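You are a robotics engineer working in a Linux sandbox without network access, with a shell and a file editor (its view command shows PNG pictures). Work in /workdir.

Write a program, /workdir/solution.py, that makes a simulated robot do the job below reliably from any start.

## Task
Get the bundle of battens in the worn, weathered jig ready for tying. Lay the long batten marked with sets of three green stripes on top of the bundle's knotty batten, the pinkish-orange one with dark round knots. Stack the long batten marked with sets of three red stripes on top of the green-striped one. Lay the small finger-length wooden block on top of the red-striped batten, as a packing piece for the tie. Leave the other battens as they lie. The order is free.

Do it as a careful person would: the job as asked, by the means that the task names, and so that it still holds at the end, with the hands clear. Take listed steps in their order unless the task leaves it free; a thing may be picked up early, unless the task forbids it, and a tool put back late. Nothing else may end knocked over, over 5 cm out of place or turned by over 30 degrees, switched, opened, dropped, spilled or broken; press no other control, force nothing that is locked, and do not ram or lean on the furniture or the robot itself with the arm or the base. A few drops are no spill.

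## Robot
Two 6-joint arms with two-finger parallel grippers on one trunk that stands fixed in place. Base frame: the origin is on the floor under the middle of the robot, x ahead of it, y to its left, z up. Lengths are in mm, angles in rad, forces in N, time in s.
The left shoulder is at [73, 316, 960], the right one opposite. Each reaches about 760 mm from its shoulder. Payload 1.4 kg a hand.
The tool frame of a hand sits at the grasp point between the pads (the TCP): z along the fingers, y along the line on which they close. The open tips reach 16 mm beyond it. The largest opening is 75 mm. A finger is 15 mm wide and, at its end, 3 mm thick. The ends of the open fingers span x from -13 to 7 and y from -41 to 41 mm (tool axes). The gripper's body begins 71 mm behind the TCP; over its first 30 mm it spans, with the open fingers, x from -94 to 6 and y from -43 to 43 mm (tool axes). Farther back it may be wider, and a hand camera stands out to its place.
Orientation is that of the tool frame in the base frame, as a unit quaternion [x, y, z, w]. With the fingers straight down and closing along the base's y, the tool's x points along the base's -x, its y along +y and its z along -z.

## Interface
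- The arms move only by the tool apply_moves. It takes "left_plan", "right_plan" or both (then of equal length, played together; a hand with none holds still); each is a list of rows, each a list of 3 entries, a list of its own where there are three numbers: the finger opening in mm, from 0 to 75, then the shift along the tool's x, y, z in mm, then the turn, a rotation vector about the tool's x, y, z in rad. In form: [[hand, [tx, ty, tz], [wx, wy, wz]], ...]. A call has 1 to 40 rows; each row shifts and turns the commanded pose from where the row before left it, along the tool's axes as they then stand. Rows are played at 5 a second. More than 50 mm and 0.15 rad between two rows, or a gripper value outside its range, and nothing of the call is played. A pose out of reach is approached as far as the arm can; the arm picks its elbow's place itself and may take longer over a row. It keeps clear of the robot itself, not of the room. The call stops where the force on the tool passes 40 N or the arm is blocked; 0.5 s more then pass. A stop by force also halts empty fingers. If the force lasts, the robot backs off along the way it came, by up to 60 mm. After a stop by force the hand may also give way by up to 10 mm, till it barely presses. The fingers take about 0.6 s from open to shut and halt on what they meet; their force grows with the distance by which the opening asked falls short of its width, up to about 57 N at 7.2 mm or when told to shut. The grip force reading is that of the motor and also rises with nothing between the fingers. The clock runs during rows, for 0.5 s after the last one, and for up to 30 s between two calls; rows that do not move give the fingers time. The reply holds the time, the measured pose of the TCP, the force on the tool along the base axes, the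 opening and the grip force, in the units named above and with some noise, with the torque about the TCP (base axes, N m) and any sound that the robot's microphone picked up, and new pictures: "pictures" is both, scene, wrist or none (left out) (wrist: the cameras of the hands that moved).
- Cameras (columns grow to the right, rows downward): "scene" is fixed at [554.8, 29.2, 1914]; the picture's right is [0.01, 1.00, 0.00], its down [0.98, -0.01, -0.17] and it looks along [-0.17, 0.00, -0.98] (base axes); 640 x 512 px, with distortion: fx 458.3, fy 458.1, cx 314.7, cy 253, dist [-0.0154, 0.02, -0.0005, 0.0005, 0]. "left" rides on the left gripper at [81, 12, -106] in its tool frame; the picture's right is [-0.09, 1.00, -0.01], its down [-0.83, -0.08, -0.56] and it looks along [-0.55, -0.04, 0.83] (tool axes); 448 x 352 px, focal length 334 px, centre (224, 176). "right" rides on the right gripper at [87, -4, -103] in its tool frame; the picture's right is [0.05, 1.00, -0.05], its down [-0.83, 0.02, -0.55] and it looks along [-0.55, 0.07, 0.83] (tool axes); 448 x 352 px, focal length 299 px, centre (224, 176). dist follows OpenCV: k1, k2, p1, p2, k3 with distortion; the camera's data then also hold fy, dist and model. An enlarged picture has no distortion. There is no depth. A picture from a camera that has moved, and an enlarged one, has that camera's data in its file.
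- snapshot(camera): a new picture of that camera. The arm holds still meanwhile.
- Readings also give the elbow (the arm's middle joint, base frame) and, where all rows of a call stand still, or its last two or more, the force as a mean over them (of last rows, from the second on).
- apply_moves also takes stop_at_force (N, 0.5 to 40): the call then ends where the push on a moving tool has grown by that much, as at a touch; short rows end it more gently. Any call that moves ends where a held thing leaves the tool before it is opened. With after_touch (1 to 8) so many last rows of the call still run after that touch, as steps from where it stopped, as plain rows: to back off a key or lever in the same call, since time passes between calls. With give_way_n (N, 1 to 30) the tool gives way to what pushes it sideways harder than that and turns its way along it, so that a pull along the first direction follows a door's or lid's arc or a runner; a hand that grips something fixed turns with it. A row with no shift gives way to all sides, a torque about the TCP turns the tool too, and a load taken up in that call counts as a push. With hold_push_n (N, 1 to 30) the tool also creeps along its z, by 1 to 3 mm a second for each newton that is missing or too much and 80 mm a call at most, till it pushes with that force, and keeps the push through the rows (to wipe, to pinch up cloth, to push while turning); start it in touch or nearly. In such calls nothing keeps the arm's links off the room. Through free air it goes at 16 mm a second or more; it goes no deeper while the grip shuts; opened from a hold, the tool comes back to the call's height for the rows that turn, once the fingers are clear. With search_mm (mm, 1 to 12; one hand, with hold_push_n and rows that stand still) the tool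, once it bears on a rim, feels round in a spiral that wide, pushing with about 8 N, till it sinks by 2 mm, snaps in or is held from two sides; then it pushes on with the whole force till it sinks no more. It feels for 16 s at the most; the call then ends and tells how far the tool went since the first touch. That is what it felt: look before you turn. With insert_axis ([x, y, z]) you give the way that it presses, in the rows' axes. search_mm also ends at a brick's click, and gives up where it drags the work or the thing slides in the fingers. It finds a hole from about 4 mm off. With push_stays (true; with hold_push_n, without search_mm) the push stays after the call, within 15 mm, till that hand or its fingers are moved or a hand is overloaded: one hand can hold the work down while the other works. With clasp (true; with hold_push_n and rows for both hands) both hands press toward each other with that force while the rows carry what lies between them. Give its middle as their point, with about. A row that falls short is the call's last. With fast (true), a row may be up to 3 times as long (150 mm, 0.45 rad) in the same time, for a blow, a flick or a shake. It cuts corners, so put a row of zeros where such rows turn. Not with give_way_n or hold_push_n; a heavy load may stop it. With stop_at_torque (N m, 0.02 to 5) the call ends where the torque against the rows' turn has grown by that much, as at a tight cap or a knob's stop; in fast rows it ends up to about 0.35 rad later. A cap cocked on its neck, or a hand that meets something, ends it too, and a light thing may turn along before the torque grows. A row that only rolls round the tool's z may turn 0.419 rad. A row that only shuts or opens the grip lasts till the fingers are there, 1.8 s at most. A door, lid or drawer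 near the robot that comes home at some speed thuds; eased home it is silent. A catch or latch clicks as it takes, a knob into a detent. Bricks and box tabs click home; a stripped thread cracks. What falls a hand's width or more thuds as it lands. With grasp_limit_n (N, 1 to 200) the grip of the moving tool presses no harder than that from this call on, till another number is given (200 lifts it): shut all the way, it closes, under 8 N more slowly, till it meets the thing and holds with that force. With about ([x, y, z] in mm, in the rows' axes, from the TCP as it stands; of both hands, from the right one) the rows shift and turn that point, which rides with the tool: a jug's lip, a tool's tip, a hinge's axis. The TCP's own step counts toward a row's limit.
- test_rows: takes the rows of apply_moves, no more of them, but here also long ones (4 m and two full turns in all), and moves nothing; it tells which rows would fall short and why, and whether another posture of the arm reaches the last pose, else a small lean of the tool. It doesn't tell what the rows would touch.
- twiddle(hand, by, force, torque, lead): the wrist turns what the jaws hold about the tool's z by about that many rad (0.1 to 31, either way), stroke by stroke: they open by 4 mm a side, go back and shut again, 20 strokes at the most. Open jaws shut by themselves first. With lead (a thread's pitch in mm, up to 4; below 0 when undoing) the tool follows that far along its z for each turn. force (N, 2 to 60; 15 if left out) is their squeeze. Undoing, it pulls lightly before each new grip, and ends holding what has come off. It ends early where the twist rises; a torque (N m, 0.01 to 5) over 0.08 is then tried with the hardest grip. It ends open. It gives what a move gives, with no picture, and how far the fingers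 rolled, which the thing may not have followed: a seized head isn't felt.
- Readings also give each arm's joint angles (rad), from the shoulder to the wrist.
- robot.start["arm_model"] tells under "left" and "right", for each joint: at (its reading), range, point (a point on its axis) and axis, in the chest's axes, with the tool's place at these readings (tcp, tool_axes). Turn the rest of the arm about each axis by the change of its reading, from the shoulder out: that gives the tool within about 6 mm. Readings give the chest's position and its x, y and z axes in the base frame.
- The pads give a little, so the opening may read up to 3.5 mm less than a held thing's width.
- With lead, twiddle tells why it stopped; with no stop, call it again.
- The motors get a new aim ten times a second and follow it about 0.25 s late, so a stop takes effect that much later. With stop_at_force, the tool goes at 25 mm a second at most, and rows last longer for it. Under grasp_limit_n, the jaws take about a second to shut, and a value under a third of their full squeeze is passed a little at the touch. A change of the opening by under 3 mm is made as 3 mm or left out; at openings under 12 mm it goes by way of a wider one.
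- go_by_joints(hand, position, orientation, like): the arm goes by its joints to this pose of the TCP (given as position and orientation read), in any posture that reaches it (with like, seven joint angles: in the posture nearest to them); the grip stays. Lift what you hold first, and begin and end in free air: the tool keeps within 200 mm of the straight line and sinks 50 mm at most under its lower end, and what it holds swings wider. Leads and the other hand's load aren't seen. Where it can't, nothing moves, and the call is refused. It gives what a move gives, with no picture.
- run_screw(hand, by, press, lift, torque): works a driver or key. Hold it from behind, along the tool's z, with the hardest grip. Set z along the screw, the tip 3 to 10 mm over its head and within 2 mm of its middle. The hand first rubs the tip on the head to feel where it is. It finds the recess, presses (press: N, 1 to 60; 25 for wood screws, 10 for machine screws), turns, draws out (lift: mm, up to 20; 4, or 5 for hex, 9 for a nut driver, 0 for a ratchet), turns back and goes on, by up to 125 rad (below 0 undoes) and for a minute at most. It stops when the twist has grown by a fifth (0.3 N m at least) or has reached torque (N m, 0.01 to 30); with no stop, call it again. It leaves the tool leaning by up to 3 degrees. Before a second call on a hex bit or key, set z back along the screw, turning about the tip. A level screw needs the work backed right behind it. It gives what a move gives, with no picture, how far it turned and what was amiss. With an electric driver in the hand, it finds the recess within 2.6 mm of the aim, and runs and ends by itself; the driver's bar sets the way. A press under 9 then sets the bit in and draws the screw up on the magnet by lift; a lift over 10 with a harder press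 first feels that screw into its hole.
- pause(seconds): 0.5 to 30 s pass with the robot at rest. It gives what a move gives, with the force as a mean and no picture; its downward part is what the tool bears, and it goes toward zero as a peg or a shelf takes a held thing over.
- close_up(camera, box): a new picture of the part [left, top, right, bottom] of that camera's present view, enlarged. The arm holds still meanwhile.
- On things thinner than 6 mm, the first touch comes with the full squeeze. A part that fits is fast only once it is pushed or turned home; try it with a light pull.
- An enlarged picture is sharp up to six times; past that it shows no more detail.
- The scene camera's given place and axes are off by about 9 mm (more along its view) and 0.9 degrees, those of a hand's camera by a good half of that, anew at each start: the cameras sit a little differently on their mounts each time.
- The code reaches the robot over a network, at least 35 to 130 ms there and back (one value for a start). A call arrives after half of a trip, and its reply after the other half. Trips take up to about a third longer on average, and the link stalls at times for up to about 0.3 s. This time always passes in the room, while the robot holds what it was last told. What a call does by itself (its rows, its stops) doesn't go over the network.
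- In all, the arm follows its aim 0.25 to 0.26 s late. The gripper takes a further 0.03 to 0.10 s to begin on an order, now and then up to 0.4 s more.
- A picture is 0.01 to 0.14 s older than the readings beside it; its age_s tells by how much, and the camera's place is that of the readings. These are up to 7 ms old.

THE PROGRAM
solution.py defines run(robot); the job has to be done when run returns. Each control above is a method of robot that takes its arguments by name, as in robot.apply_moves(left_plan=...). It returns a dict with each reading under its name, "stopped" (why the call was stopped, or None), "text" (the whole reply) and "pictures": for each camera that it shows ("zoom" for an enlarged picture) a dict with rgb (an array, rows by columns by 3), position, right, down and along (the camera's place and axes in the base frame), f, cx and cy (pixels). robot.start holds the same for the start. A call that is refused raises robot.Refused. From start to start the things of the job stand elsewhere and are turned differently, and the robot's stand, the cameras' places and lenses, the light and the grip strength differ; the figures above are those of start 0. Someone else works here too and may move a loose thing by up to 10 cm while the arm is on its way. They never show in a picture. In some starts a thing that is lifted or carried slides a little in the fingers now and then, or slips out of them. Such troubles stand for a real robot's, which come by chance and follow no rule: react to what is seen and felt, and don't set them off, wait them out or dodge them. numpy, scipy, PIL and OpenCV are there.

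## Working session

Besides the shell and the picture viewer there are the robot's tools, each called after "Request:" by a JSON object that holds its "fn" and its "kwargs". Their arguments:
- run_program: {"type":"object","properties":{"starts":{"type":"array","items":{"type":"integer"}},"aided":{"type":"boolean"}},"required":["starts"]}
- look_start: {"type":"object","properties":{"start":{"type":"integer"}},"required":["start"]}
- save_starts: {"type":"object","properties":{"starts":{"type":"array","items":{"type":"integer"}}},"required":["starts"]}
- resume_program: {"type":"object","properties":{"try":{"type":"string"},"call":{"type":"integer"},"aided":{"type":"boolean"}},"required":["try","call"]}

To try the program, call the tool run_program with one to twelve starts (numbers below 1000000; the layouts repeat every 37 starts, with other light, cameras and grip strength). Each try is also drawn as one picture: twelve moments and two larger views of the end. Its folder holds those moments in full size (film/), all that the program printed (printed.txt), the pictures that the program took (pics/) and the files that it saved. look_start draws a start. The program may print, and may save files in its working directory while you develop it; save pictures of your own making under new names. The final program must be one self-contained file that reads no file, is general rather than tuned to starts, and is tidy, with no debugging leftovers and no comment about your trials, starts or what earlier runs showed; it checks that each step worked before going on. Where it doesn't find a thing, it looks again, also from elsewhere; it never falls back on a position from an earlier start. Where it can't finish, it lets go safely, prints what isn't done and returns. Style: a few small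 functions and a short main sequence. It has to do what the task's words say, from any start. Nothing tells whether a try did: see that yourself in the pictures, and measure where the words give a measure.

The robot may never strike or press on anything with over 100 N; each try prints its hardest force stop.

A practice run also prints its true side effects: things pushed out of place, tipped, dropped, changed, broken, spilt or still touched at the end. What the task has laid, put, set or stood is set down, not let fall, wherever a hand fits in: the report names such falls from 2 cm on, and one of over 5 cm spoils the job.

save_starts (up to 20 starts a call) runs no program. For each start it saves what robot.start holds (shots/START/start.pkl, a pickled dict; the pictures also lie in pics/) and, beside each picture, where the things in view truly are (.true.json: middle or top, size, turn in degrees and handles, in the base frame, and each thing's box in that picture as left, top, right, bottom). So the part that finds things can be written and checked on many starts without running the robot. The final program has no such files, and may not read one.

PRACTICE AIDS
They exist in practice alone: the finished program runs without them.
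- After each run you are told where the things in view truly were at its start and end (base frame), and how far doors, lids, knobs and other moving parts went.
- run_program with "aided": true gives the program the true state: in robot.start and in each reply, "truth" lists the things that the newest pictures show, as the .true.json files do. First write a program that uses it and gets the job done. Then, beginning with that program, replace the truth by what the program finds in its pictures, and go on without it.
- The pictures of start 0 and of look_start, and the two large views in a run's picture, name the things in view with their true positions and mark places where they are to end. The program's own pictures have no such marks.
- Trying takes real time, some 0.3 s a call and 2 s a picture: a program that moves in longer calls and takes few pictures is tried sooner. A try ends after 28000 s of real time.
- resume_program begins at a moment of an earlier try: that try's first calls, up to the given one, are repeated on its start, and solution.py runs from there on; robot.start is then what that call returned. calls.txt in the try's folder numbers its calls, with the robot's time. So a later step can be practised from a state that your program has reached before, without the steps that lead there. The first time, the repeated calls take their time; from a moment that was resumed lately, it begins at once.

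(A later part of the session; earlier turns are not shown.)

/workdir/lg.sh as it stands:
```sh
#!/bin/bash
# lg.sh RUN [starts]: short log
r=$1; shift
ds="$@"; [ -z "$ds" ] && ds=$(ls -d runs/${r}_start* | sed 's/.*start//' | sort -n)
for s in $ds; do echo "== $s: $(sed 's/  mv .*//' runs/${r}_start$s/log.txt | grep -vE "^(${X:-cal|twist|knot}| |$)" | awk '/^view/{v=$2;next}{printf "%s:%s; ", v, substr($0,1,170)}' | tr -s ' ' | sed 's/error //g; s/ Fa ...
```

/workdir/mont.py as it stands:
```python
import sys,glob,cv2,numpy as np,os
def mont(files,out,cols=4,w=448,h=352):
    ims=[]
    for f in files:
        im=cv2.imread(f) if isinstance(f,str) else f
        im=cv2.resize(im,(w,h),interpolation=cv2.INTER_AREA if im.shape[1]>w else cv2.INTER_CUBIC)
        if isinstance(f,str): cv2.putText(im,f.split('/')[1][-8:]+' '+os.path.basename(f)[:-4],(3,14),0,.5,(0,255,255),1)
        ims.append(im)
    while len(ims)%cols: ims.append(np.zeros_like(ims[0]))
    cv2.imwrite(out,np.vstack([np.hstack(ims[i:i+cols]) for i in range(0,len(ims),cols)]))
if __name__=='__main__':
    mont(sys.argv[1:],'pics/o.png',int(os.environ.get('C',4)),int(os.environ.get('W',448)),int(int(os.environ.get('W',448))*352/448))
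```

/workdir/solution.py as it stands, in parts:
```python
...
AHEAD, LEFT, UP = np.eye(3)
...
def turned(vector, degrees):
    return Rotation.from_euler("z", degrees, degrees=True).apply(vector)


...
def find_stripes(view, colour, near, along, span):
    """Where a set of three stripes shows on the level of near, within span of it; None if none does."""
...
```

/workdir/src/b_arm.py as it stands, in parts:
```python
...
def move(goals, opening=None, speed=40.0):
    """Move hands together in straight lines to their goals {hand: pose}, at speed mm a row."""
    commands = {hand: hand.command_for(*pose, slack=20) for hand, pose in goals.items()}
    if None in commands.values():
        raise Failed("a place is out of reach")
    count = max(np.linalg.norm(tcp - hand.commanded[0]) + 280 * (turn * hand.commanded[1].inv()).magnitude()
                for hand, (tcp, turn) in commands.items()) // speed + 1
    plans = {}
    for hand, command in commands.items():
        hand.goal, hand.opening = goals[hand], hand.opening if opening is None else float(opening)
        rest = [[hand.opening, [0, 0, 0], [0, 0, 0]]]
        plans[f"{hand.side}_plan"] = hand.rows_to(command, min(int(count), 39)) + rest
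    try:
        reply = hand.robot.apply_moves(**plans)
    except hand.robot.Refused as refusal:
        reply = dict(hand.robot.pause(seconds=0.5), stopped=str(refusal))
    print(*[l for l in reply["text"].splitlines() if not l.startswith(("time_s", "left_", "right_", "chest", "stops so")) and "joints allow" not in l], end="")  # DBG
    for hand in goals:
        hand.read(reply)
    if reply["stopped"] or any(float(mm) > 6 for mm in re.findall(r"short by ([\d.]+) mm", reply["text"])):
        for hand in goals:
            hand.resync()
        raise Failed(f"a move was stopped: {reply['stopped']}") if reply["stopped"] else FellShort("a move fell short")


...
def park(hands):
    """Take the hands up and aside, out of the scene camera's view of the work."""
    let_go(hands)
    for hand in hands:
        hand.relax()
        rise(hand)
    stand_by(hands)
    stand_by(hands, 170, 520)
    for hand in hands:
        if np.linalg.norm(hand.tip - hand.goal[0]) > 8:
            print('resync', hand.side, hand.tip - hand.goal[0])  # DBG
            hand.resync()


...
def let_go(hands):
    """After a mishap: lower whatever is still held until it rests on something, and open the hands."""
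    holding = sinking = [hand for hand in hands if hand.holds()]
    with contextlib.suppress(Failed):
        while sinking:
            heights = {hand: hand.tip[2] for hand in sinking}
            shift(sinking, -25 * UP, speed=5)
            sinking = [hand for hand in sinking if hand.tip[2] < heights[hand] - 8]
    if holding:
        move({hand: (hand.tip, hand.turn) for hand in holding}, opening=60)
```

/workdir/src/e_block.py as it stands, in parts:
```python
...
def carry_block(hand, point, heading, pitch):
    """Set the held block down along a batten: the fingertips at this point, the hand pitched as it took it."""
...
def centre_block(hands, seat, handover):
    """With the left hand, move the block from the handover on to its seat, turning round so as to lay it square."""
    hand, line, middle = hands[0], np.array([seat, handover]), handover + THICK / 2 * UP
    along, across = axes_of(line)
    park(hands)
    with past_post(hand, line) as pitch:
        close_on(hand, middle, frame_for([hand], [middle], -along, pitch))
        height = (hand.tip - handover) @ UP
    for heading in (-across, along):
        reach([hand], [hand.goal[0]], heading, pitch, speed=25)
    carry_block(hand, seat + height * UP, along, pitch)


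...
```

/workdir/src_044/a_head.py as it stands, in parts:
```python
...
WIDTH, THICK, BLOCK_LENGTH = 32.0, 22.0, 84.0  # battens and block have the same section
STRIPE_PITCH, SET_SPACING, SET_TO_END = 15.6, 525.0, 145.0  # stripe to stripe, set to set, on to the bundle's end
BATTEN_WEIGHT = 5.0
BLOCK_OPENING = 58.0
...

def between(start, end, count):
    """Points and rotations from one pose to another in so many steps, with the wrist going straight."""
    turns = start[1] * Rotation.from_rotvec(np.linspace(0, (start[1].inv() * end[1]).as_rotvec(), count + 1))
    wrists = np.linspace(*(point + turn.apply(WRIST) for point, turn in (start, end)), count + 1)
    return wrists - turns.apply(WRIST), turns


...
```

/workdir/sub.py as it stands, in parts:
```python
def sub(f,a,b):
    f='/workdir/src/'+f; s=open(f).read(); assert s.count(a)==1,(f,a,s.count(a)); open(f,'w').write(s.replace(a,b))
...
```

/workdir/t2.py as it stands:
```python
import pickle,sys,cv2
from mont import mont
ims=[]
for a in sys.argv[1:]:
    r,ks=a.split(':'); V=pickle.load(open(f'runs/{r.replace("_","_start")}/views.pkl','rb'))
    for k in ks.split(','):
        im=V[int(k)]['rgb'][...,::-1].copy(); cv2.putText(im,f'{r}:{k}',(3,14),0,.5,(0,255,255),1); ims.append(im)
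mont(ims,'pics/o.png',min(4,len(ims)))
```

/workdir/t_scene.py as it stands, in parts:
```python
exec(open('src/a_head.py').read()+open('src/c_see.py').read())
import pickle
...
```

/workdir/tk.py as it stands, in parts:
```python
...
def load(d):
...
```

View /workdir/pics/o.png

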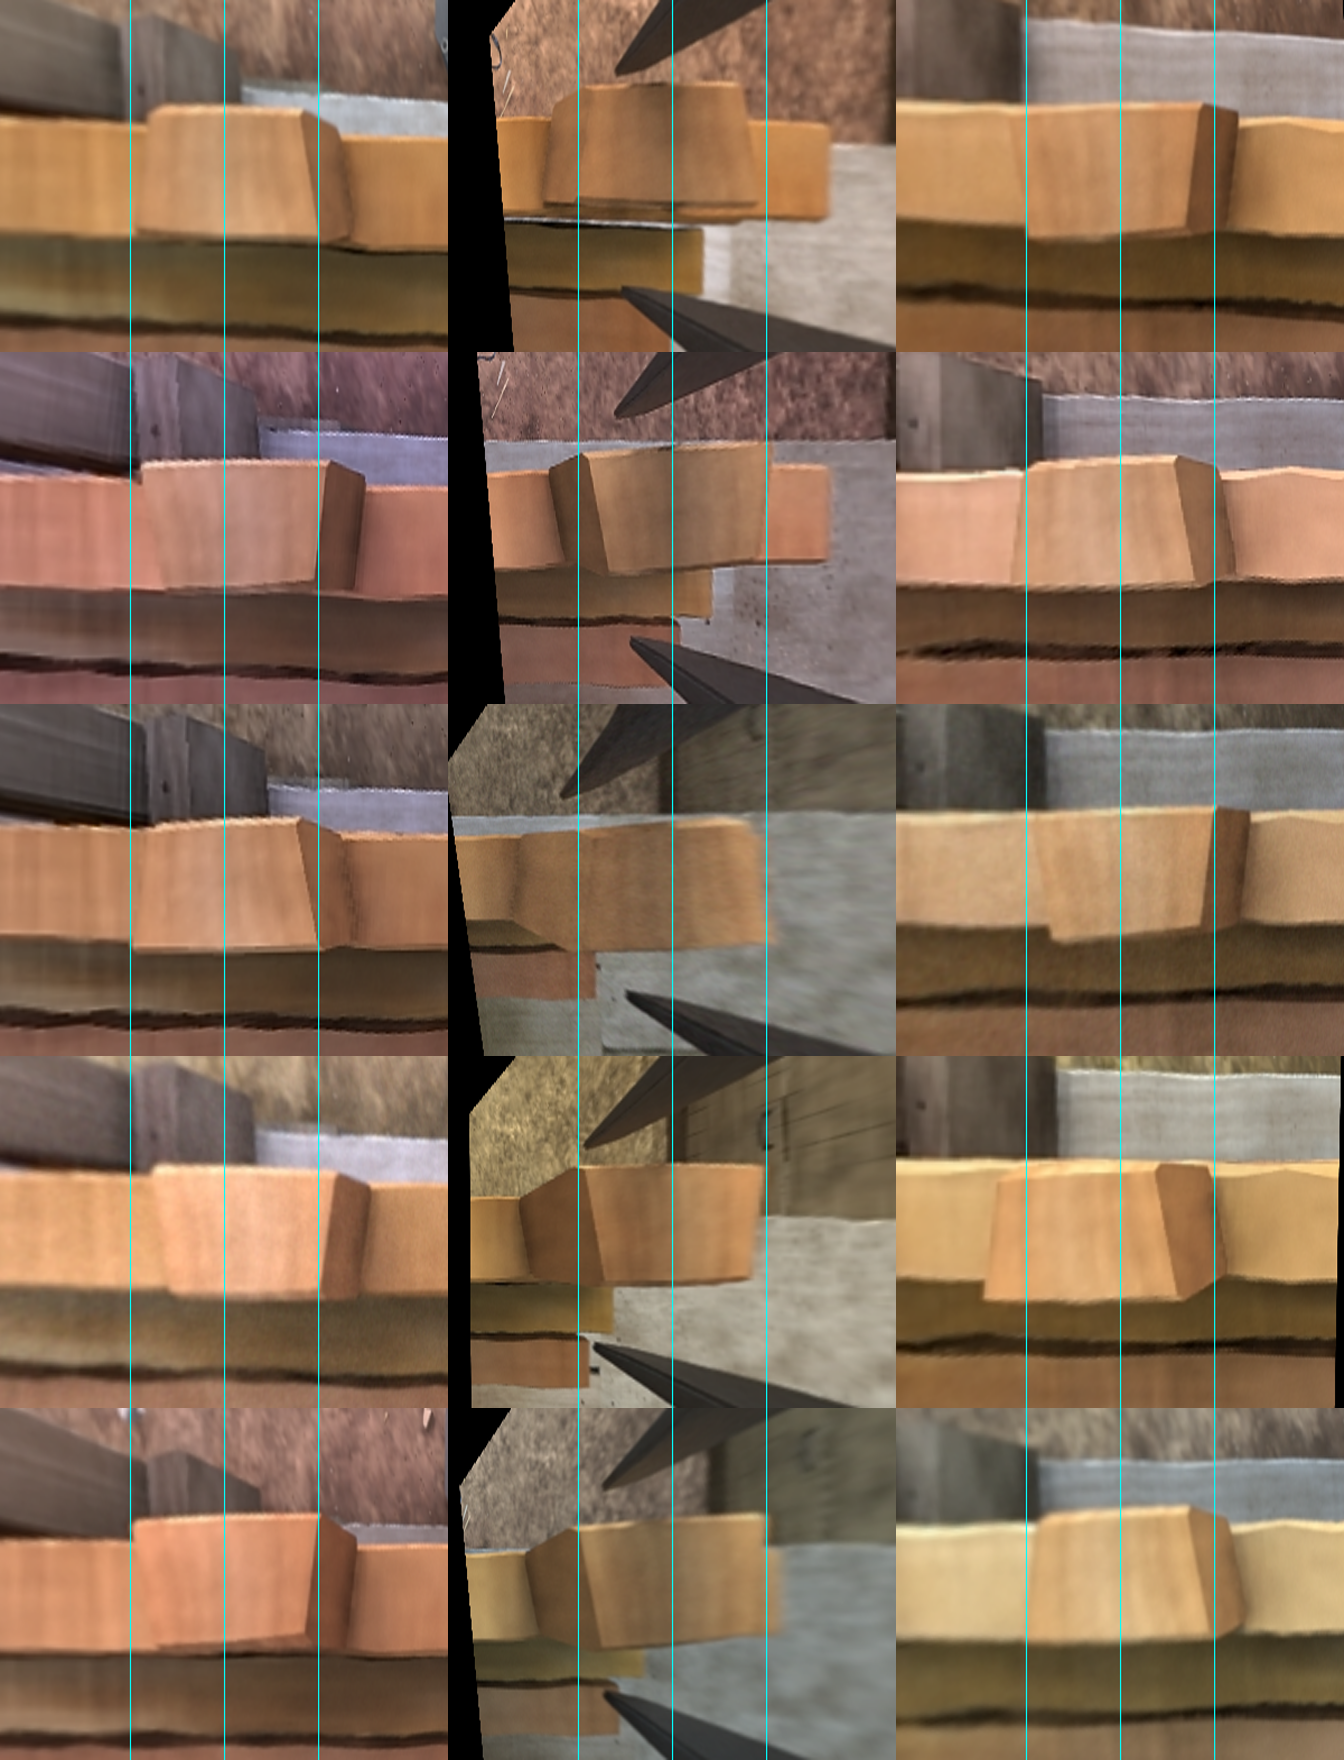

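```bash
cd /workdir && cat > tk5.py <<'E'
import pickle,numpy as np,glob,json,os
from solution import *
out={'green':[],'red':[]}
for d in sorted(glob.glob('runs/03[1-5]_start*')):
    s=d.split('start')[1]
    if not os.path.exists(f'shots/{s}/pics/000_scene.true.json') or not os.path.exists(d+'/views.pkl'): continue
    V=pickle.load(open(d+'/views.pkl','rb'))
    if not V or V[0]['side']!='scene': continue
    for t in json.load(open(f'shots/{s}/pics/000_scene.true.json'))['things']:
        c=t['name'].split('-')[0]
        if c in out:
            p=np.array(t['centre'])+11*UP; al=turned(AHEAD,t['yaw']); al*=-np.sign(al[1])
            f=find_stripes(V[0],c,p,al,60)
            if f is not None: out[c].append((f-p)@al)
for c in out: print(c,len(out[c]),np.mean(out[c]),np.std(out[c]))
E
python tk5.py
```

```text
green 31 -6.953405017921152 11.280740087793616
red 31 -6.783464755077664 11.739399775509709
```

```bash
cd /workdir && cat > ed.py <<'E'
from sub import *
sub('a_head.py','''STRIPE_PITCH, SET_SPACING, SET_TO_END = 15.6, 525.0, 145.0  # stripe to stripe, set to set, on to the bundle's end
''','''STRIPE_PITCH, SET_SPACING = 15.6, 525.0  # from stripe to stripe, and from one set of three to the next
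SET_TO_MIDDLE, SET_TO_END = 10.0, 145.0  # from the nearest set to a batten's middle, and to the bundle's end
''')
sub('e_block.py','carry_block(hand, seat + height * UP, along, pitch)','carry_block(hand, seat + SET_TO_MIDDLE * along + height * UP, along, pitch)')
sub('b_arm.py','move({hand: (hand.tip, hand.turn) for hand in holding}, opening=60)','move({hand: (hand.tip, hand.turn) for hand in holding}, opening=60, speed=8)')
sub('b_arm.py','''        if np.linalg.norm(hand.tip - hand.goal[0]) > 8:''','''        if distance((hand.tip, hand.turn), hand.goal) > 15:''')
sub('b_arm.py','''    count = max(np.linalg.norm(tcp - hand.commanded[0]) + 280 * (turn * hand.commanded[1].inv()).magnitude()
                for hand, (tcp, turn) in commands.items()) // speed + 1
''','''    count = max(distance(hand.commanded, command) for hand, command in commands.items()) // speed + 1
''')
sub('a_head.py','''def between(''','''def distance(start, end):
    """How far one pose is from another, with the turn counted as the way that the wrist would swing."""
    return np.linalg.norm(end[0] - start[0]) + 280 * (end[1] * start[1].inv()).magnitude()


def between(''')
E
python ed.py && ./build.sh; cat runs/04[345]*/log.txt | grep "stand_by<park" | grep "170\." | python -c "
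import sys,re,numpy as np
D=[]
for l in sys.stdin:
    for e,r in re.findall(r' e\[([^\]]*)\] r\[([^\]]*)\]',l):
        D.append(np.linalg.norm(np.array(e.split(),float))+280*np.radians(np.linalg.norm(np.array(r.split(),float))))
print(len(D),np.percentile(D,[50,90,99]),np.sort(D)[-15:])"
```

```text
1010 solution.py
507 [ 5.87368197  8.77361471 13.18597349] [11.51321332 11.59166514 11.62686683 11.63679497 11.9292498  12.01991216
 12.0273265  12.09709199 13.00057311 13.19780755 14.93673064 23.39851541
 23.73165316 25.34020624 29.78455542]
```

Request:
{"fn": "run_program", "kwargs": {"starts": [323,324,325,326,327,328,329,330,331,332]}}

```text
start 323: the program ran to its end; ended at 331 s after 216 calls; force stops 0; side effects: none; picture: runs/047_start323/film.png
truly, at the start (base frame, mm): green-marked batten middle [488.0, 441.0, 893.0], turned -91.0 degrees; knotty batten middle [419.0, 429.0, 871.0], turned -91.0 degrees; red-marked batten middle [537.0, 456.0, 849.0], turned -91.0 degrees; short batten end middle [489.0, -494.0, 789.0], turned -14.0 degrees; wooden batten middle [419.0, 433.0, 849.0], turned -91.0 degrees; wooden batten middle [452.0, 432.0, 871.0], turned -91.0 degrees; wooden batten middle [452.0, 429.0, 849.0], turned -91.0 degrees; wooden batten middle [485.0, 443.0, 871.0], turned -91.0 degrees; wooden batten middle [485.0, 424.0, 849.0], turned -91.0 degrees
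truly, at the end (base frame, mm): green-marked batten middle [421.0, 443.0, 893.0], turned -91.0 degrees; knotty batten middle [419.0, 429.0, 871.0], turned -91.0 degrees; red-marked batten middle [421.0, 442.0, 915.0], turned -91.0 degrees; short batten end middle [421.0, 442.0, 937.0], turned -91.0 degrees; wooden batten middle [419.0, 433.0, 849.0], turned -91.0 degrees; wooden batten middle [452.0, 432.0, 871.0], turned -91.0 degrees; wooden batten middle [452.0, 429.0, 849.0], turned -91.0 degrees; wooden batten middle [485.0, 443.0, 871.0], turned -91.0 degrees; wooden batten middle [485.0, 424.0, 849.0], turned -91.0 degrees

start 324: the program ran to its end; ended at 418 s after 276 calls; force stops 0; side effects: none; picture: runs/047_start324/film.png
truly, at the start (base frame, mm): green-marked batten middle [487.0, 426.0, 893.0], turned -85.0 degrees; knotty batten middle [420.0, 407.0, 871.0], turned -86.0 degrees; red-marked batten middle [625.0, 359.0, 849.0], turned -87.0 degrees; short batten end middle [641.0, -288.0, 789.0], turned 179.0 degrees; wooden batten middle [420.0, 411.0, 849.0], turned -86.0 degrees; wooden batten middle [452.0, 414.0, 871.0], turned -86.0 degrees; wooden batten middle [453.0, 410.0, 849.0], turned -86.0 degrees; wooden batten middle [484.0, 428.0, 871.0], turned -86.0 degrees; wooden batten middle [486.0, 409.0, 849.0], turned -86.0 degrees
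truly, at the end (base frame, mm): green-marked batten middle [420.0, 424.0, 893.0], turned -86.0 degrees; knotty batten middle [420.0, 407.0, 871.0], turned -86.0 degrees; red-marked batten middle [419.0, 420.0, 915.0], turned -86.0 degrees; short batten end middle [420.0, 415.0, 937.0], turned 95.0 degrees; wooden batten middle [420.0, 411.0, 849.0], turned -86.0 degrees; wooden batten middle [452.0, 414.0, 871.0], turned -86.0 degrees; wooden batten middle [453.0, 410.0, 849.0], turned -86.0 degrees; wooden batten middle [484.0, 428.0, 871.0], turned -86.0 degrees; wooden batten middle [486.0, 409.0, 849.0], turned -86.0 degrees

start 325: the program ran to its end; ended at 345 s after 228 calls; force stops 0; side effects: none; picture: runs/047_start325/film.png
truly, at the start (base frame, mm): green-marked batten middle [503.0, 357.0, 891.0], turned -92.0 degrees; knotty batten middle [434.0, 347.0, 869.0], turned -93.0 degrees; red-marked batten middle [563.0, 346.0, 847.0], turned -92.0 degrees; short batten end middle [504.0, -332.0, 787.0], turned -129.0 degrees; wooden batten middle [434.0, 351.0, 847.0], turned -93.0 degrees; wooden batten middle [467.0, 349.0, 869.0], turned -93.0 degrees; wooden batten middle [467.0, 346.0, 847.0], turned -93.0 degrees; wooden batten middle [500.0, 359.0, 869.0], turned -93.0 degrees; wooden batten middle [500.0, 340.0, 847.0], turned -93.0 degrees
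truly, at the end (base frame, mm): green-marked batten middle [437.0, 363.0, 891.0], turned -93.0 degrees; knotty batten middle [434.0, 347.0, 869.0], turned -93.0 degrees; red-marked batten middle [437.0, 362.0, 913.0], turned -93.0 degrees; short batten end middle [440.0, 360.0, 935.0], turned -89.0 degrees; wooden batten middle [434.0, 351.0, 847.0], turned -93.0 degrees; wooden batten middle [467.0, 349.0, 869.0], turned -93.0 degrees; wooden batten middle [467.0, 346.0, 847.0], turned -93.0 degrees; wooden batten middle [500.0, 359.0, 869.0], turned -93.0 degrees; wooden batten middle [500.0, 340.0, 847.0], turned -93.0 degrees

start 326: the program ran to its end; ended at 337 s after 234 calls; force stops 0; side effects: none; picture: runs/047_start326/film.png
truly, at the start (base frame, mm): green-marked batten middle [484.0, 408.0, 876.0], turned -90.0 degrees; knotty batten middle [415.0, 395.0, 854.0], turned -90.0 degrees; red-marked batten middle [544.0, 399.0, 832.0], turned -90.0 degrees; short batten end middle [421.0, -376.0, 772.0], turned -154.0 degrees; wooden batten middle [415.0, 399.0, 832.0], turned -90.0 degrees; wooden batten middle [448.0, 398.0, 854.0], turned -90.0 degrees; wooden batten middle [448.0, 395.0, 832.0], turned -90.0 degrees; wooden batten middle [481.0, 409.0, 854.0], turned -90.0 degrees; wooden batten middle [481.0, 391.0, 832.0], turned -90.0 degrees
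truly, at the end (base frame, mm): green-marked batten middle [416.0, 409.0, 876.0], turned -90.0 degrees; knotty batten middle [415.0, 395.0, 854.0], turned -90.0 degrees; red-marked batten middle [414.0, 407.0, 898.0], turned -90.0 degrees; short batten end middle [414.0, 414.0, 920.0], turned 86.0 degrees; wooden batten middle [415.0, 399.0, 832.0], turned -90.0 degrees; wooden batten middle [448.0, 398.0, 854.0], turned -90.0 degrees; wooden batten middle [448.0, 395.0, 832.0], turned -90.0 degrees; wooden batten middle [481.0, 409.0, 854.0], turned -90.0 degrees; wooden batten middle [481.0, 391.0, 832.0], turned -90.0 degrees

start 327: the program ran to its end; ended at 500 s after 290 calls; force stops 0; side effects: none; picture: runs/047_start327/film.png
truly, at the start (base frame, mm): green-marked batten middle [471.0, 453.0, 892.0], turned -85.0 degrees; knotty batten middle [404.0, 434.0, 870.0], turned -85.0 degrees; red-marked batten middle [569.0, 537.0, 848.0], turned -82.0 degrees; short batten end middle [533.0, -157.0, 788.0], turned -49.0 degrees; wooden batten middle [404.0, 438.0, 848.0], turned -85.0 degrees; wooden batten middle [437.0, 440.0, 870.0], turned -85.0 degrees; wooden batten middle [468.0, 454.0, 870.0], turned -85.0 degrees; wooden batten middle [470.0, 436.0, 848.0], turned -85.0 degrees
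truly, at the end (base frame, mm): green-marked batten middle [406.0, 448.0, 892.0], turned -86.0 degrees; knotty batten middle [404.0, 434.0, 870.0], turned -85.0 degrees; red-marked batten middle [405.0, 448.0, 914.0], turned -86.0 degrees; short batten end middle [406.0, 454.0, 936.0], turned 93.0 degrees; wooden batten middle [404.0, 438.0, 848.0], turned -85.0 degrees; wooden batten middle [436.0, 440.0, 870.0], turned -85.0 degrees; wooden batten middle [437.0, 437.0, 848.0], turned -85.0 degrees; wooden batten middle [471.0, 457.0, 870.0], turned -85.0 degrees; wooden batten middle [474.0, 438.0, 848.0], turned -85.0 degrees

start 328: the program ran to its end; ended at 336 s after 219 calls; force stops 0; side effects: none; picture: runs/047_start328/film.png
truly, at the start (base frame, mm): green-marked batten middle [423.0, 443.0, 895.0], turned -84.0 degrees; knotty batten middle [357.0, 424.0, 873.0], turned -85.0 degrees; red-marked batten middle [484.0, 441.0, 851.0], turned -84.0 degrees; short batten end middle [499.0, -370.0, 791.0], turned -60.0 degrees; wooden batten middle [356.0, 428.0, 851.0], turned -85.0 degrees; wooden batten middle [389.0, 430.0, 873.0], turned -85.0 degrees; wooden batten middle [389.0, 427.0, 851.0], turned -85.0 degrees; wooden batten middle [420.0, 445.0, 873.0], turned -85.0 degrees; wooden batten middle [422.0, 426.0, 851.0], turned -85.0 degrees
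truly, at the end (base frame, mm): green-marked batten middle [357.0, 439.0, 895.0], turned -85.0 degrees; knotty batten middle [357.0, 424.0, 873.0], turned -85.0 degrees; red-marked batten middle [359.0, 437.0, 917.0], turned -85.0 degrees; short batten end middle [360.0, 436.0, 939.0], turned -84.0 degrees; wooden batten middle [356.0, 428.0, 851.0], turned -85.0 degrees; wooden batten middle [389.0, 430.0, 873.0], turned -85.0 degrees; wooden batten middle [389.0, 427.0, 851.0], turned -85.0 degrees; wooden batten middle [420.0, 445.0, 873.0], turned -85.0 degrees; wooden batten middle [422.0, 426.0, 851.0], turned -85.0 degrees

start 329: the program ran to its end; ended at 359 s after 236 calls; force stops 0; side effects: none; picture: runs/047_start329/film.png
truly, at the start (base frame, mm): green-marked batten middle [507.0, 407.0, 884.0], turned -89.0 degrees; knotty batten middle [439.0, 393.0, 862.0], turned -89.0 degrees; red-marked batten middle [608.0, 403.0, 840.0], turned -87.0 degrees; short batten end middle [491.0, -417.0, 780.0], turned 121.0 degrees; wooden batten middle [439.0, 397.0, 840.0], turned -89.0 degrees; wooden batten middle [472.0, 397.0, 862.0], turned -89.0 degrees; wooden batten middle [472.0, 393.0, 840.0], turned -89.0 degrees; wooden batten middle [505.0, 409.0, 862.0], turned -89.0 degrees; wooden batten middle [505.0, 390.0, 840.0], turned -89.0 degrees
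truly, at the end (base frame, mm): green-marked batten middle [439.0, 406.0, 884.0], turned -89.0 degrees; knotty batten middle [439.0, 393.0, 862.0], turned -89.0 degrees; red-marked batten middle [437.0, 406.0, 906.0], turned -89.0 degrees; short batten end middle [436.0, 406.0, 928.0], turned 91.0 degrees; wooden batten middle [439.0, 397.0, 840.0], turned -89.0 degrees; wooden batten middle [472.0, 397.0, 862.0], turned -89.0 degrees; wooden batten middle [472.0, 393.0, 840.0], turned -89.0 degrees; wooden batten middle [505.0, 409.0, 862.0], turned -89.0 degrees; wooden batten middle [505.0, 390.0, 840.0], turned -89.0 degrees

start 330: the program ran to its end; ended at 324 s after 215 calls; force stops 0; side effects: none; picture: runs/047_start330/film.png
truly, at the start (base frame, mm): green-marked batten middle [514.0, 419.0, 885.0], turned -88.0 degrees; knotty batten middle [446.0, 404.0, 863.0], turned -89.0 degrees; red-marked batten middle [607.0, 386.0, 841.0], turned -87.0 degrees; short batten end middle [445.0, -292.0, 781.0], turned -167.0 degrees; wooden batten middle [446.0, 408.0, 841.0], turned -89.0 degrees; wooden batten middle [479.0, 409.0, 863.0], turned -89.0 degrees; wooden batten middle [479.0, 405.0, 841.0], turned -89.0 degrees; wooden batten middle [511.0, 421.0, 863.0], turned -89.0 degrees; wooden batten middle [512.0, 402.0, 841.0], turned -89.0 degrees
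truly, at the end (base frame, mm): green-marked batten middle [448.0, 420.0, 885.0], turned -89.0 degrees; knotty batten middle [446.0, 404.0, 863.0], turned -89.0 degrees; red-marked batten middle [447.0, 418.0, 907.0], turned -89.0 degrees; short batten end middle [447.0, 415.0, 929.0], turned 93.0 degrees; wooden batten middle [446.0, 408.0, 841.0], turned -89.0 degrees; wooden batten middle [479.0, 409.0, 863.0], turned -89.0 degrees; wooden batten middle [479.0, 405.0, 841.0], turned -89.0 degrees; wooden batten middle [511.0, 421.0, 863.0], turned -89.0 degrees; wooden batten middle [512.0, 402.0, 841.0], turned -89.0 degrees

start 331: the program ran to its end; ended at 494 s after 301 calls; force stops 0; side effects: none; picture: runs/047_start331/film.png
truly, at the start (base frame, mm): green-marked batten middle [565.0, 368.0, 894.0], turned -96.0 degrees; knotty batten middle [495.0, 362.0, 872.0], turned -97.0 degrees; red-marked batten middle [697.0, 378.0, 850.0], turned -101.0 degrees; short batten end middle [418.0, -215.0, 790.0], turned 42.0 degrees; wooden batten middle [496.0, 366.0, 850.0], turned -97.0 degrees; wooden batten middle [528.0, 362.0, 872.0], turned -97.0 degrees; wooden batten middle [528.0, 359.0, 850.0], turned -97.0 degrees; wooden batten middle [562.0, 370.0, 872.0], turned -97.0 degrees; wooden batten middle [560.0, 351.0, 850.0], turned -97.0 degrees
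truly, at the end (base frame, mm): green-marked batten middle [498.0, 377.0, 894.0], turned -97.0 degrees; knotty batten middle [495.0, 362.0, 872.0], turned -97.0 degrees; red-marked batten middle [499.0, 378.0, 916.0], turned -97.0 degrees; short batten end middle [500.0, 383.0, 938.0], turned -96.0 degrees; wooden batten middle [496.0, 366.0, 850.0], turned -97.0 degrees; wooden batten middle [527.0, 363.0, 872.0], turned -97.0 degrees; wooden batten middle [528.0, 359.0, 850.0], turned -97.0 degrees; wooden batten middle [560.0, 370.0, 872.0], turned -97.0 degrees

start 332: the program ran to its end; ended at 347 s after 226 calls; force stops 0; side effects: none; picture: runs/047_start332/film.png
truly, at the start (base frame, mm): green-marked batten middle [490.0, 465.0, 888.0], turned -88.0 degrees; knotty batten middle [421.0, 450.0, 866.0], turned -89.0 degrees; red-marked batten middle [550.0, 458.0, 844.0], turned -88.0 degrees; short batten end middle [413.0, -242.0, 784.0], turned 48.0 degrees; wooden batten middle [421.0, 454.0, 844.0], turned -89.0 degrees; wooden batten middle [454.0, 455.0, 866.0], turned -89.0 degrees; wooden batten middle [487.0, 467.0, 866.0], turned -89.0 degrees; wooden batten middle [487.0, 448.0, 844.0], turned -89.0 degrees
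truly, at the end (base frame, mm): green-marked batten middle [420.0, 468.0, 888.0], turned -89.0 degrees; knotty batten middle [421.0, 450.0, 866.0], turned -89.0 degrees; red-marked batten middle [419.0, 466.0, 910.0], turned -89.0 degrees; short batten end middle [419.0, 444.0, 932.0], turned -88.0 degrees; wooden batten middle [421.0, 454.0, 844.0], turned -89.0 degrees; wooden batten middle [454.0, 455.0, 866.0], turned -89.0 degrees; wooden batten middle [454.0, 451.0, 844.0], turned -89.0 degrees; wooden batten middle [487.0, 467.0, 866.0], turned -89.0 degrees; wooden batten middle [487.0, 448.0, 844.0], turned -89.0 degrees
```

```bash
cd /workdir && cp -r src src_047; X='cal|knot|gap|twist|way75 \[ ?-?0\. +-?0\.|way58|seat right' N=900 ./lg.sh 047
```

```text
== 323: 37:green [64.8 80. ] [ 0.4 -0.1]; 39:green [-1. 0.6] [0.4 0.5]; 45:red [115.6 138. ] [-65.6 -64.7]; 47:red [1. 1.9] [-0.1 -0.9]; 48:seat left [12.1 4.9 -4.8]; 49:seat left [ 0.1 0.4 -1.2]; 52:block [263.9 94.1] 76.0 78; 53:block [265.2 92.3] 76.0 78; 54:relook [-0.3 -0.7 -0. ] 77.87499237060547; 
== 324: 37:green [65.4 72. ] [0.2 0.1]; 39:green [-1. 0.] [0.7 0.8]; 45:red [201.1 189.4] [-65.8 -67.6]; 45:right hand out of reach, approached as far as the arm can: row 1 (row 1: the arm can't take that pose from this posture; short by 0.0 mm and 0.07 rad); 47:red [139.8 138.2] [-65. -66.2]; 47:lay_batten: a place is out of reach; 47:resync right [ -3.7 -5.8 -39.8]; 53:red [141.6 134. ] [-66.3 -66.9]; 55:red [-0.5 -2.5] [-0.4 -0.3]; 56:seat left [11.3 -8.1 0.1]; 57:seat left [ 0. 0.6 -0.5]; 60:block [ 47. 176.1] 86.0 81; 61:relook [-2.6 -0.2 -0. ] 77.77020263671875; 
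== 325: 37:green [67. 71.9] [0.5 0.8]; 39:green [-0. 1.] [0.1 0.6]; 45:red [126.2 130.7] [-64.7 -66.8]; 47:red [ 0. -0.5] [-0.6 -0.7]; 48:seat left [12.1 -0.2 -0.1]; 49:seat left [ 0.4 -0.8 0.1]; 52:block [ 14.8 112.9] 143.0 84; 53:relook [-8.7 -1.6 -0. ] 81.02461242675781; 
== 326: 37:green [65.2 71.4] [0.3 0.2]; 39:green [-2. -0.5] [-0.4 0.6]; 45:red [128.2 131.5] [-66.5 -66.7]; 47:red [ 0.1 -0.5] [-0.5 -0.7]; 48:seat left [-7.6 -4.4 11.4]; 49:seat left [-0.4 0.1 -0.6]; 52:block [113.8 6.4] 117.0 80; 53:block [112.8 5.9] 117.0 80; 54:relook [ 1.7 -3.2 -0. ] 78.28587341308594; 
== 327: 37:green [67. 72.2] [-0.1 -0.4]; 39:green [ 1. -1.3] [-0.1 1.5]; 45:red [170.3 198.5] [-62.1 -69.9]; 47:red [134.3 131.3] [-64. -67.1]; 49:red [-0.5 -3.1] [-0.2 -1.5]; 51:red [-0.2 -2.5] [-0.3 -1.2]; 52:seat left [-4.9 -1. 4.6]; 53:seat left [-0. 0.5 -0.8]; 56:block [-65. 73.8] 34.0 85; 56:way75 [158. -61.] 13.5 -2 75 [-44. 81. 10.] hlp [-164. -10. 36.] low 36.0; 57:pinched 30.9; 60:block [80.4 9.5] 13.0 79; 61:block [79.9 9.4] 14.0 80; 62:relook [ 2.6 2.2 -0. ] 82.86744689941406; 
== 328: 37:green [65.4 71.5] [ 0. -1.]; 39:green [ 0.5 -1.5] [ 0.2 -0.2]; 45:red [126. 141.2] [-66. -63.8]; 47:red [ 2.1 -1. ] [-0.7 -0.5]; 48:seat left [15.9 -1.6 5.6]; 49:seat left [-0. 0.1 0. ]; 52:block [148.5 77.6] 25.0 79; 53:relook [ 1. -1.9 -0. ] 80.19500732421875; 
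== 329: 37:green [66.1 72. ] [-0.2 -0.1]; 39:green [-2.5 -2.4] [0.5 0.8]; 45:red [168.6 185.9] [-66.4 -68.6]; 47:red [140.7 138.4] [-65.3 -67.1]; 49:red [-2. -0.5] [-0.9 -0.2]; 50:seat left [-9.2 -6. 7.9]; 51:seat left [ 0.5 0.5 -0.5]; 54:block [151.5 37.4] 31.0 79; 55:relook [ 0.2 -3.5 -0. ] 79.75581359863281; 
== 330: 37:green [66. 70.9] [-0.4 -0.4]; 39:green [-0.4 -1.4] [-0.6 0.9]; 45:red [160.7 173.4] [-64.8 -67.7]; 47:red [ 1.6 -0.5] [-0.5 -0.9]; 48:seat left [9.2 0.8 7. ]; 49:seat left [ 0. -0.1 -0.1]; 52:block [ 41.1 -20.1] 94.0 79; 53:relook [ 5.8 0.9 -0. ] 74.93144989013672; 
== 331: 38:green [66.3 74.1] [0.5 0.2]; 40:green [-0. 1.2] [0.3 2.1]; 46:red [197.1 157.1] [-63.6 -70.1]; 46:lay_batten: a hand is held up; 52:red [198.4 159.8] [-64.2 -70.3]; 54:red [133.5 132.9] [-64.4 -68.4]; 56:red [ 2. -0.1] [-0.4 -2.5]; 57:seat left [ 2.6 -0.2 4.7]; 58:seat left [-0.5 0.1 -0.5]; 61:block [-70.7 -15.6] 136.0 59; 61:way0 [181. 53.] 1.4 16 75 [-66. -23. 31.] hlp [-180. -36. -0.] low 66.0; 65:block [92.1 34. ] 169.0 78; 66:relook [ 4.2 2.2 -0. ] 80.76435852050781; 
== 332: 38:green [65. 82.1] [ 1. -0.6]; 40:green [-2.5 -1.7] [-0.3 -2.9]; 46:red [129.6 146.9] [-66.1 -62.9]; 48:red [-1.5 0. ] [-0.3 -0.3]; 49:seat left [13.5 12.8 -4.5]; 50:seat left [ 0.5 -0.1 -0.6]; 53:block [ 49.3 -16.8] 135.0 68; 54:relook [-12.1 -6.7 -0. ] 65.87066650390625; 56:right hand out of reach, approached as far as the arm can: row 1 (row 1: the arm can't take that pose from this posture; short by 0.0 mm and 0.07 rad); 58:resync right [ -1.3 -0.3 -33.8]; 
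```

```bash
cd /workdir && for s in 324 332; do n=$(grep -n "short by" runs/047_start$s/log.txt | head -1 | cut -d: -f1); sed -n "$((n-8)),$((n+16))p" runs/047_start$s/log.txt | sed 's/| l [^|]*|/|/' | cut -c1-330; echo; done; n=$(grep -n "held up" runs/047_start331/log.txt | head -1 | cut -d: -f1); sed -n "$((n-14)),$((n+2))p" runs/047_start331/log.txt | cut -c1-260
```

```text
  mv reach<carry_batten<lay_batten | r [589. -91. 851.] e[2.8 4.4 4.1] r[0.2 0.1 0.6] t[ 4.  4. -1.] ln-14 g31.7
  mv shift<settle<carry_batten | r [589. -91. 851.] e[2.7 2.1 3.6] r[ 0.6 -0.6  0.3] t[ 2.  1. -4.] ln-14 g31.7
  mv shift<settle<carry_batten | r [589. -91. 851.] e[2.8 1.6 3.9] r[ 0.6 -0.8  0.5] t[ 0. -1. -7.] ln-14 g31.7
  mv shift<settle<carry_batten | r [589. -91. 851.] e[2.6 1.4 4.1] r[ 0.6 -0.7  0.5] t[-2. -2. -9.] ln-14 g31.7
  mv shift<settle<carry_batten | r [589. -91. 851.] e[2.8 1.3 4.1] r[ 0.6 -0.7  0.5] t[ -4.  -3. -12.] ln-14 g31.7
  mv shift<settle<carry_batten | r [589. -91. 851.] e[2.5 1.3 3.9] r[ 0.7 -0.9  0.4] t[ -6.  -4. -15.] ln-14 g31.7
twist lean [-0.3  0.3  0.1]
  mv shift<set_down<carry_batten | r [589. -91. 844.] e[ 2.2  1.5 10.9] r[ 1.2 -1.5  0.7] t[ -6.  -4. -15.] ln-14 g31.7
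right hand out of reach, approached as far as the arm can: row 1 (row 1: the arm can't take that pose from this posture; short by 0.0 mm and 0.07 rad)  mv shift<set_down<carry_batten | r [589. -91. 844.] e[ 2.1  2.6 12.9] r[ 1.3 -1.8  0.7] t[ -6.  -4. -15.] ln-14 g45.6
  mv reach<carry_batten<lay_batten | r [ 581. -101.  877.] e[ -2.7   1.8 -10. ] r[ 1.3 -3.2  1.1] t[0. 0. 0.] ln-14 g45.6
  mv reach<hover<measure_batten | r [ 591. -138.  904.] e[-2.6 -0.9 -9.1] r[ 1.1 -3.8  0.4] t[0. 0. 0.] ln-16 g74.7
view 46 left
view 47 right
error red [139.8 138.2] [-65.  -66.2]
  mv reach<take_batten<lay_batten | r [ 579. -100.  874.] e[ 0.3 -1.9  4.3] r[ 1.7 -4.7  1. ] t[0. 0. 0.] ln-12 g47.7
  mv shift<settle<take_batten | r [ 579. -100.  874.] e[ 1.1 -1.1  1.2] r[ 0.7 -3.4  0.3] t[-0.  1. -3.] ln-12 g47.7
  mv reach<take_batten<lay_batten | r [585. -92. 846.] e[-1.7 -1.6  0.4] r[ 0.3 -2.4  0.1] t[-0.  1. -3.] ln-12 g47.7
  mv shift<settle<take_batten | r [585. -92. 846.] e[2.2 0.4 1.1] r[ 0.5 -3.   0.1] t[ 1.  2. -3.] ln-12 g47.7
  mv shift<settle<take_batten | r [585. -92. 846.] e[2.5 0.4 1.2] r[ 0.5 -3.1  0.2] t[-1.  2. -4.] ln-12 g47.7
  mv shift<settle<take_batten | r [585. -92. 846.] e[-0.2  0.2 -5.9] r[ 0.3 -2.6  0.2] t[-2.  2. -5.] ln-12 g47.7
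  mv shift<settle<take_batten | r [585. -92. 846.] e[-0.3 -0.2 -5.7] r[ 0.3 -2.5 -0.1] t[-2.  2. -1.] ln-12 g47.7
  mv shift<settle<take_batten | r [585. -92. 846.] e[-1.8 -0.4 -2.1] r[ 0.2 -2.1 -0.2] t[-2.  2.  3.] ln-12 g47.7
  mv shift<grip<take_batten | r [585. -92. 846.] e[-3.  -0.6  4.4] r[-0.1 -2.2 -0. ] t[-2.  2.  3.] ln-12 g32.3
gaps [31.8, 32.3] False
  mv reach<carry_batten<lay_batten | r [582. -93. 929.] e[-10.8  -5.5 -15.7] r[ 1.1 -1.3 -0.4] t[0. 0. 0.] ln-18 g32.0

  mv reach<carry_block<lay_block | r [404. -63. 945.] e[2.1 0.7 5.3] r[-0.1 -0.5 -0.3] t[-2.  2. -1.] ln0 g30.7
  mv shift<settle<carry_block | r [404. -63. 945.] e[2.1 2.5 2.1] r[ 0.6 -0.7  0. ] t[-3.  2. -5.] ln0 g30.7
  mv shift<settle<carry_block | r [404. -63. 945.] e[2.4 2.1 1.6] r[ 0.7 -0.9  0.3] t[-5.  0. -6.] ln0 g30.7
  mv shift<settle<carry_block | r [404. -63. 945.] e[2.3 2.  1.6] r[ 0.6 -0.8  0.3] t[-7. -1. -7.] ln0 g30.7
  mv shift<settle<carry_block | r [404. -63. 945.] e[1.8 2.6 1.5] r[ 0.6 -0.8  0.3] t[-8. -3. -8.] ln0 g30.7
  mv shift<settle<carry_block | r [404. -63. 945.] e[1.9 1.7 1.7] r[ 0.7 -0.9  0.3] t[-9. -4. -9.] ln0 g30.7
view 56 right
  mv shift<set_down<carry_block | r [404. -63. 938.] e[1.4 2.2 7.8] r[ 0.9 -1.4 -0.1] t[-9. -4. -9.] ln0 g30.7
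right hand out of reach, approached as far as the arm can: row 1 (row 1: the arm can't take that pose from this posture; short by 0.0 mm and 0.07 rad)  mv shift<set_down<carry_block | r [404. -63. 938.] e[2.1 2.7 9.2] r[ 1.1 -1.5 -0.1] t[-9. -4. -9.] ln0 g44.7
  mv reach<carry_block<lay_block | r [405. -86. 977.] e[-0.1 -0.9 -7.4] r[ 1.9 -2.5 -0.5] t[0. 0. 0.] ln0 g44.7
  mv reach<hover<find_seat | r [ 404. -113.  981.] e[ 0.2 -0.9  0.5] r[ 3.2 -3.7  0. ] t[0. 0. 0.] ln0 g74.8
view 57 right
  mv reach<hover<find_seat | r [ 404. -143. 1011.] e[ -1.4  -1.5 -10.2] r[ 2.1 -2.3 -0.2] t[0. 0. 0.] ln0 g74.8
view 58 right
  mv stand_by<park<centre_block | r [ 330. -350.  995.] e[  0.3   0.4 -17.9] r[ 3.4 -2.7  0.3] t[0. 0. 0.] ln0 g74.8
  mv stand_by<park<centre_block | r [ 170. -520.  995.] e[ -1.3  -0.3 -33.8] r[ 2.5 -3.  -0.5] t[0. 0. 0.] ln0 g74.8
resync right [ -1.3  -0.3 -33.8]
  mv past_post<__enter__<centre_block | l [405. 481. 966.] e[-1.2 -0.6 -1.6] r[ 0.2 -0.2  0.6] t[0. 0. 0.] ln4 g0.0
  mv past_post<__enter__<centre_block | l [468. 363. 966.] e[-0.3 -0.9 -0.8] r[ 0.  -0.2 -0.4] t[0. 0. 0.] ln4 g0.0
  mv past_post<__enter__<centre_block | l [477. -11. 972.] e[-2.8 -0.5  2. ] r[-0.5  0.2 -0.5] t[0. 0. 0.] ln12 g0.0
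  mv past_post<__enter__<centre_block | l [418. -52. 972.] e[ 0.7 -1.8 -8.3] r[ 0.2  0.6 -0.3] t[0. 0. 0.] ln8 g0.0
  mv close_on<centre_block<place_block | l [417. -43. 967.] e[-0.6 -0.3  4.7] r[-0.9 -1.   0.2] t[0. 0. 0.] ln2 g58.0
  mv shift<settle<close_on | l [417. -43. 967.] e[ 0.7 -0.8 -0. ] r[-0.1  0.   0. ] t[ 0.  0. -3.] ln2 g58.0
  mv close_on<centre_block<place_block | l [418. -52. 938.] e[ 1.6  0.4 -7. ] r[ 0.7  1.1 -0.2] t[ 0.  0. -3.] ln2 g58.0
  mv shift<settle<close_on | l [418. -52. 938.] e[ 0.4  0.5 -7.2] r[ 0.6  0.9 -0.1] t[-1. -0.  2.] ln2 g58.0

view 46 right
error red [197.1 157.1] [-63.6 -70.1]
  mv reach<take_batten<lay_batten | l [681. 385. 875.] e[-0.2 -0.8 -5.8] r[-0.2  0.5  0. ] t[0. 0. 0.] ln-32 g50.9 | r [ 577. -138.  873.] e[-0.2  1.   9.1] r[ 0.5 -0.3  0.1] t[0. 0. 0.] ln-32 g50.9
  mv shift<settle<take_batten | l [681. 385. 875.] e[-0.9 -0.6 -5.6] r[-0.1  0.6  0.2] t[0. 1. 4.] ln-32 g50.9 | r [ 577. -138.  873.] e[1.  0.3 3.1] r[ 0.2 -0.3 -0. ] t[ 0. -1. -6.] ln-32 g50.9
  mv shift<settle<take_batten | l [681. 385. 875.] e[-0.8 -0.8 -3.5] r[ 0.   0.2 -0.3] t[1. 1. 8.] ln-32 g50.9 | r [ 577. -138.  873.] e[-0.1 -0.7 -0.3] r[ 0.2 -0.2 -0.1] t[-1. -1. -9.] ln-32 g50.9
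  mv shift<settle<take_batten | l [681. 385. 875.] e[-1.4 -0.3 -2.9] r[ 0.1  0.3 -0.2] t[ 1.  2. 10.] ln-32 g50.9 | r [ 577. -138.  873.] e[-0.7 -1.4 -2.7] r[-0.2  0.  -0.1] t[-0. -0. -8.] ln-32 g50.9
  mv shift<settle<take_batten | l [681. 385. 875.] e[0.5 0.4 2.6] r[-0.  -0.3  0.2] t[ 2.  2. 12.] ln-32 g50.9 | r [ 577. -138.  873.] e[-1.  -1.  -2.2] r[-0.2  0.1 -0.1] t[ 0.  0. -6.] ln-32 g50.9
  mv shift<settle<take_batten | l [681. 385. 875.] e[0.5 0.4 2.6] r[-0.  -0.3  0.2] t[ 2.  2. 11.] ln-32 g50.9 | r [ 577. -138.  873.] e[ 0.9  0.1 -0.2] r[-0.1  0.1  0.1] t[ 1.  1. -5.] ln-32 g50.9
  mv reach<take_batten<lay_batten | l [704. 392. 842.] e[-1.5 -0.7 19.7] r[ 0.3 -1.  -0.2] t[ 2.  2. 11.] ln-32 g50.9 | r [ 600. -132.  839.] e[ 4.3  2.2 10.9] r[-0.1 -1.2  0.2] t[ 1.  1. -5.] ln-32 g50.5
  mv shift<settle<take_batten | l [704. 392. 842.] e[2.4 0.5 3.5] r[ 0.1 -0.4 -0. ] t[ 3.  2. -3.] ln-32 g50.9 | r [ 600. -132.  839.] e[ 4.1  1.7 10.3] r[-0.1 -1.1  0.3] t[ -2.  -0. -12.] ln-32 g50.5
  mv shift<settle<take_batten | l [704. 392. 842.] e[3.1 0.8 1. ] r[ 0.1 -0.5  0. ] t[ 1.  2. -6.] ln-32 g50.9 | r [ 600. -132.  839.] e[ 4.2  1.6 10.4] r[-0.  -1.3  0.1] t[ -5.  -2. -15.] ln-32 g50.5
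  mv shift<settle<take_batten | l [704. 392. 842.] e[-0.9 -0.1 -5.7] r[-0.1  0.4  0.1] t[-1.  1. -6.] ln-32 g50.9 | r [ 600. -132.  839.] e[ 4.7  1.5 11.5] r[ 0.3 -1.8  0.1] t[ -8.  -3. -15.] ln-32 g50.5
  mv shift<settle<take_batten | l [704. 392. 842.] e[ 0.1  0.2 -2.9] r[-0.   0.2 -0. ] t[-0.  1. -2.] ln-32 g50.9 | r [ 600. -132.  839.] e[ 4.8  1.7 12.1] r[ 0.4 -2.3  0.1] t[-10.  -4. -15.] ln-32 g50.5
  mv shift<settle<take_batten | l [704. 392. 842.] e[-0.   0.1 -3. ] r[-0.   0.3 -0. ] t[-0.  1. -0.] ln-32 g50.9 | r [ 600. -132.  839.] e[ 4.9  1.9 12.6] r[ 0.5 -2.6  0.1] t[-10.  -5. -15.] ln-32 g50.5
lay_batten: a hand is held up
  mv rise<park<search_batten | l [655. 378. 916.] e[ 1.8  1.3 -4.2] r[-0.2  0.2 -0.1] t[0. 0. 0.] ln-32 g50.9
  mv rise<park<search_batten | l [655. 378. 986.] e[ 0.2  0.8 10.8] r[ 0.2 -1.1 -0.2] t[0. 0. 0.] ln-32 g50.9
```

```bash
cd /workdir && grep -h "short by" runs/04*/log.txt | sed 's/| [lr] .*//' | sed 's/out of reach, approached as far as the arm can//' | cut -c1-250 | sort | uniq -c | sort -rn | head -30; python t2.py 047_332:53,54,55,56,57,59,60,61
```

```text
      1 right hand : row 1 (row 1: the arm can't take that pose from this posture; short by 20.0 mm and 0.0 rad)  mv rise<withdraw<draw_out 
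      1 right hand : row 1 (row 1: the arm can't take that pose from this posture; short by 0.0 mm and 0.07 rad)  mv shift<set_down<carry_block 
      1 right hand : row 1 (row 1: the arm can't take that pose from this posture; short by 0.0 mm and 0.07 rad)  mv shift<set_down<carry_batten 
      1 left hand : row 1 (row 1: the arm can't take that pose from this posture; short by 0.0 mm and 0.07 rad)  mv shift<set_down<carry_block 
      1 left hand : row 1 (row 1: the arm can't take that pose from this posture; short by 0.0 mm and 0.052 rad)  mv shift<set_down<carry_batten 
```

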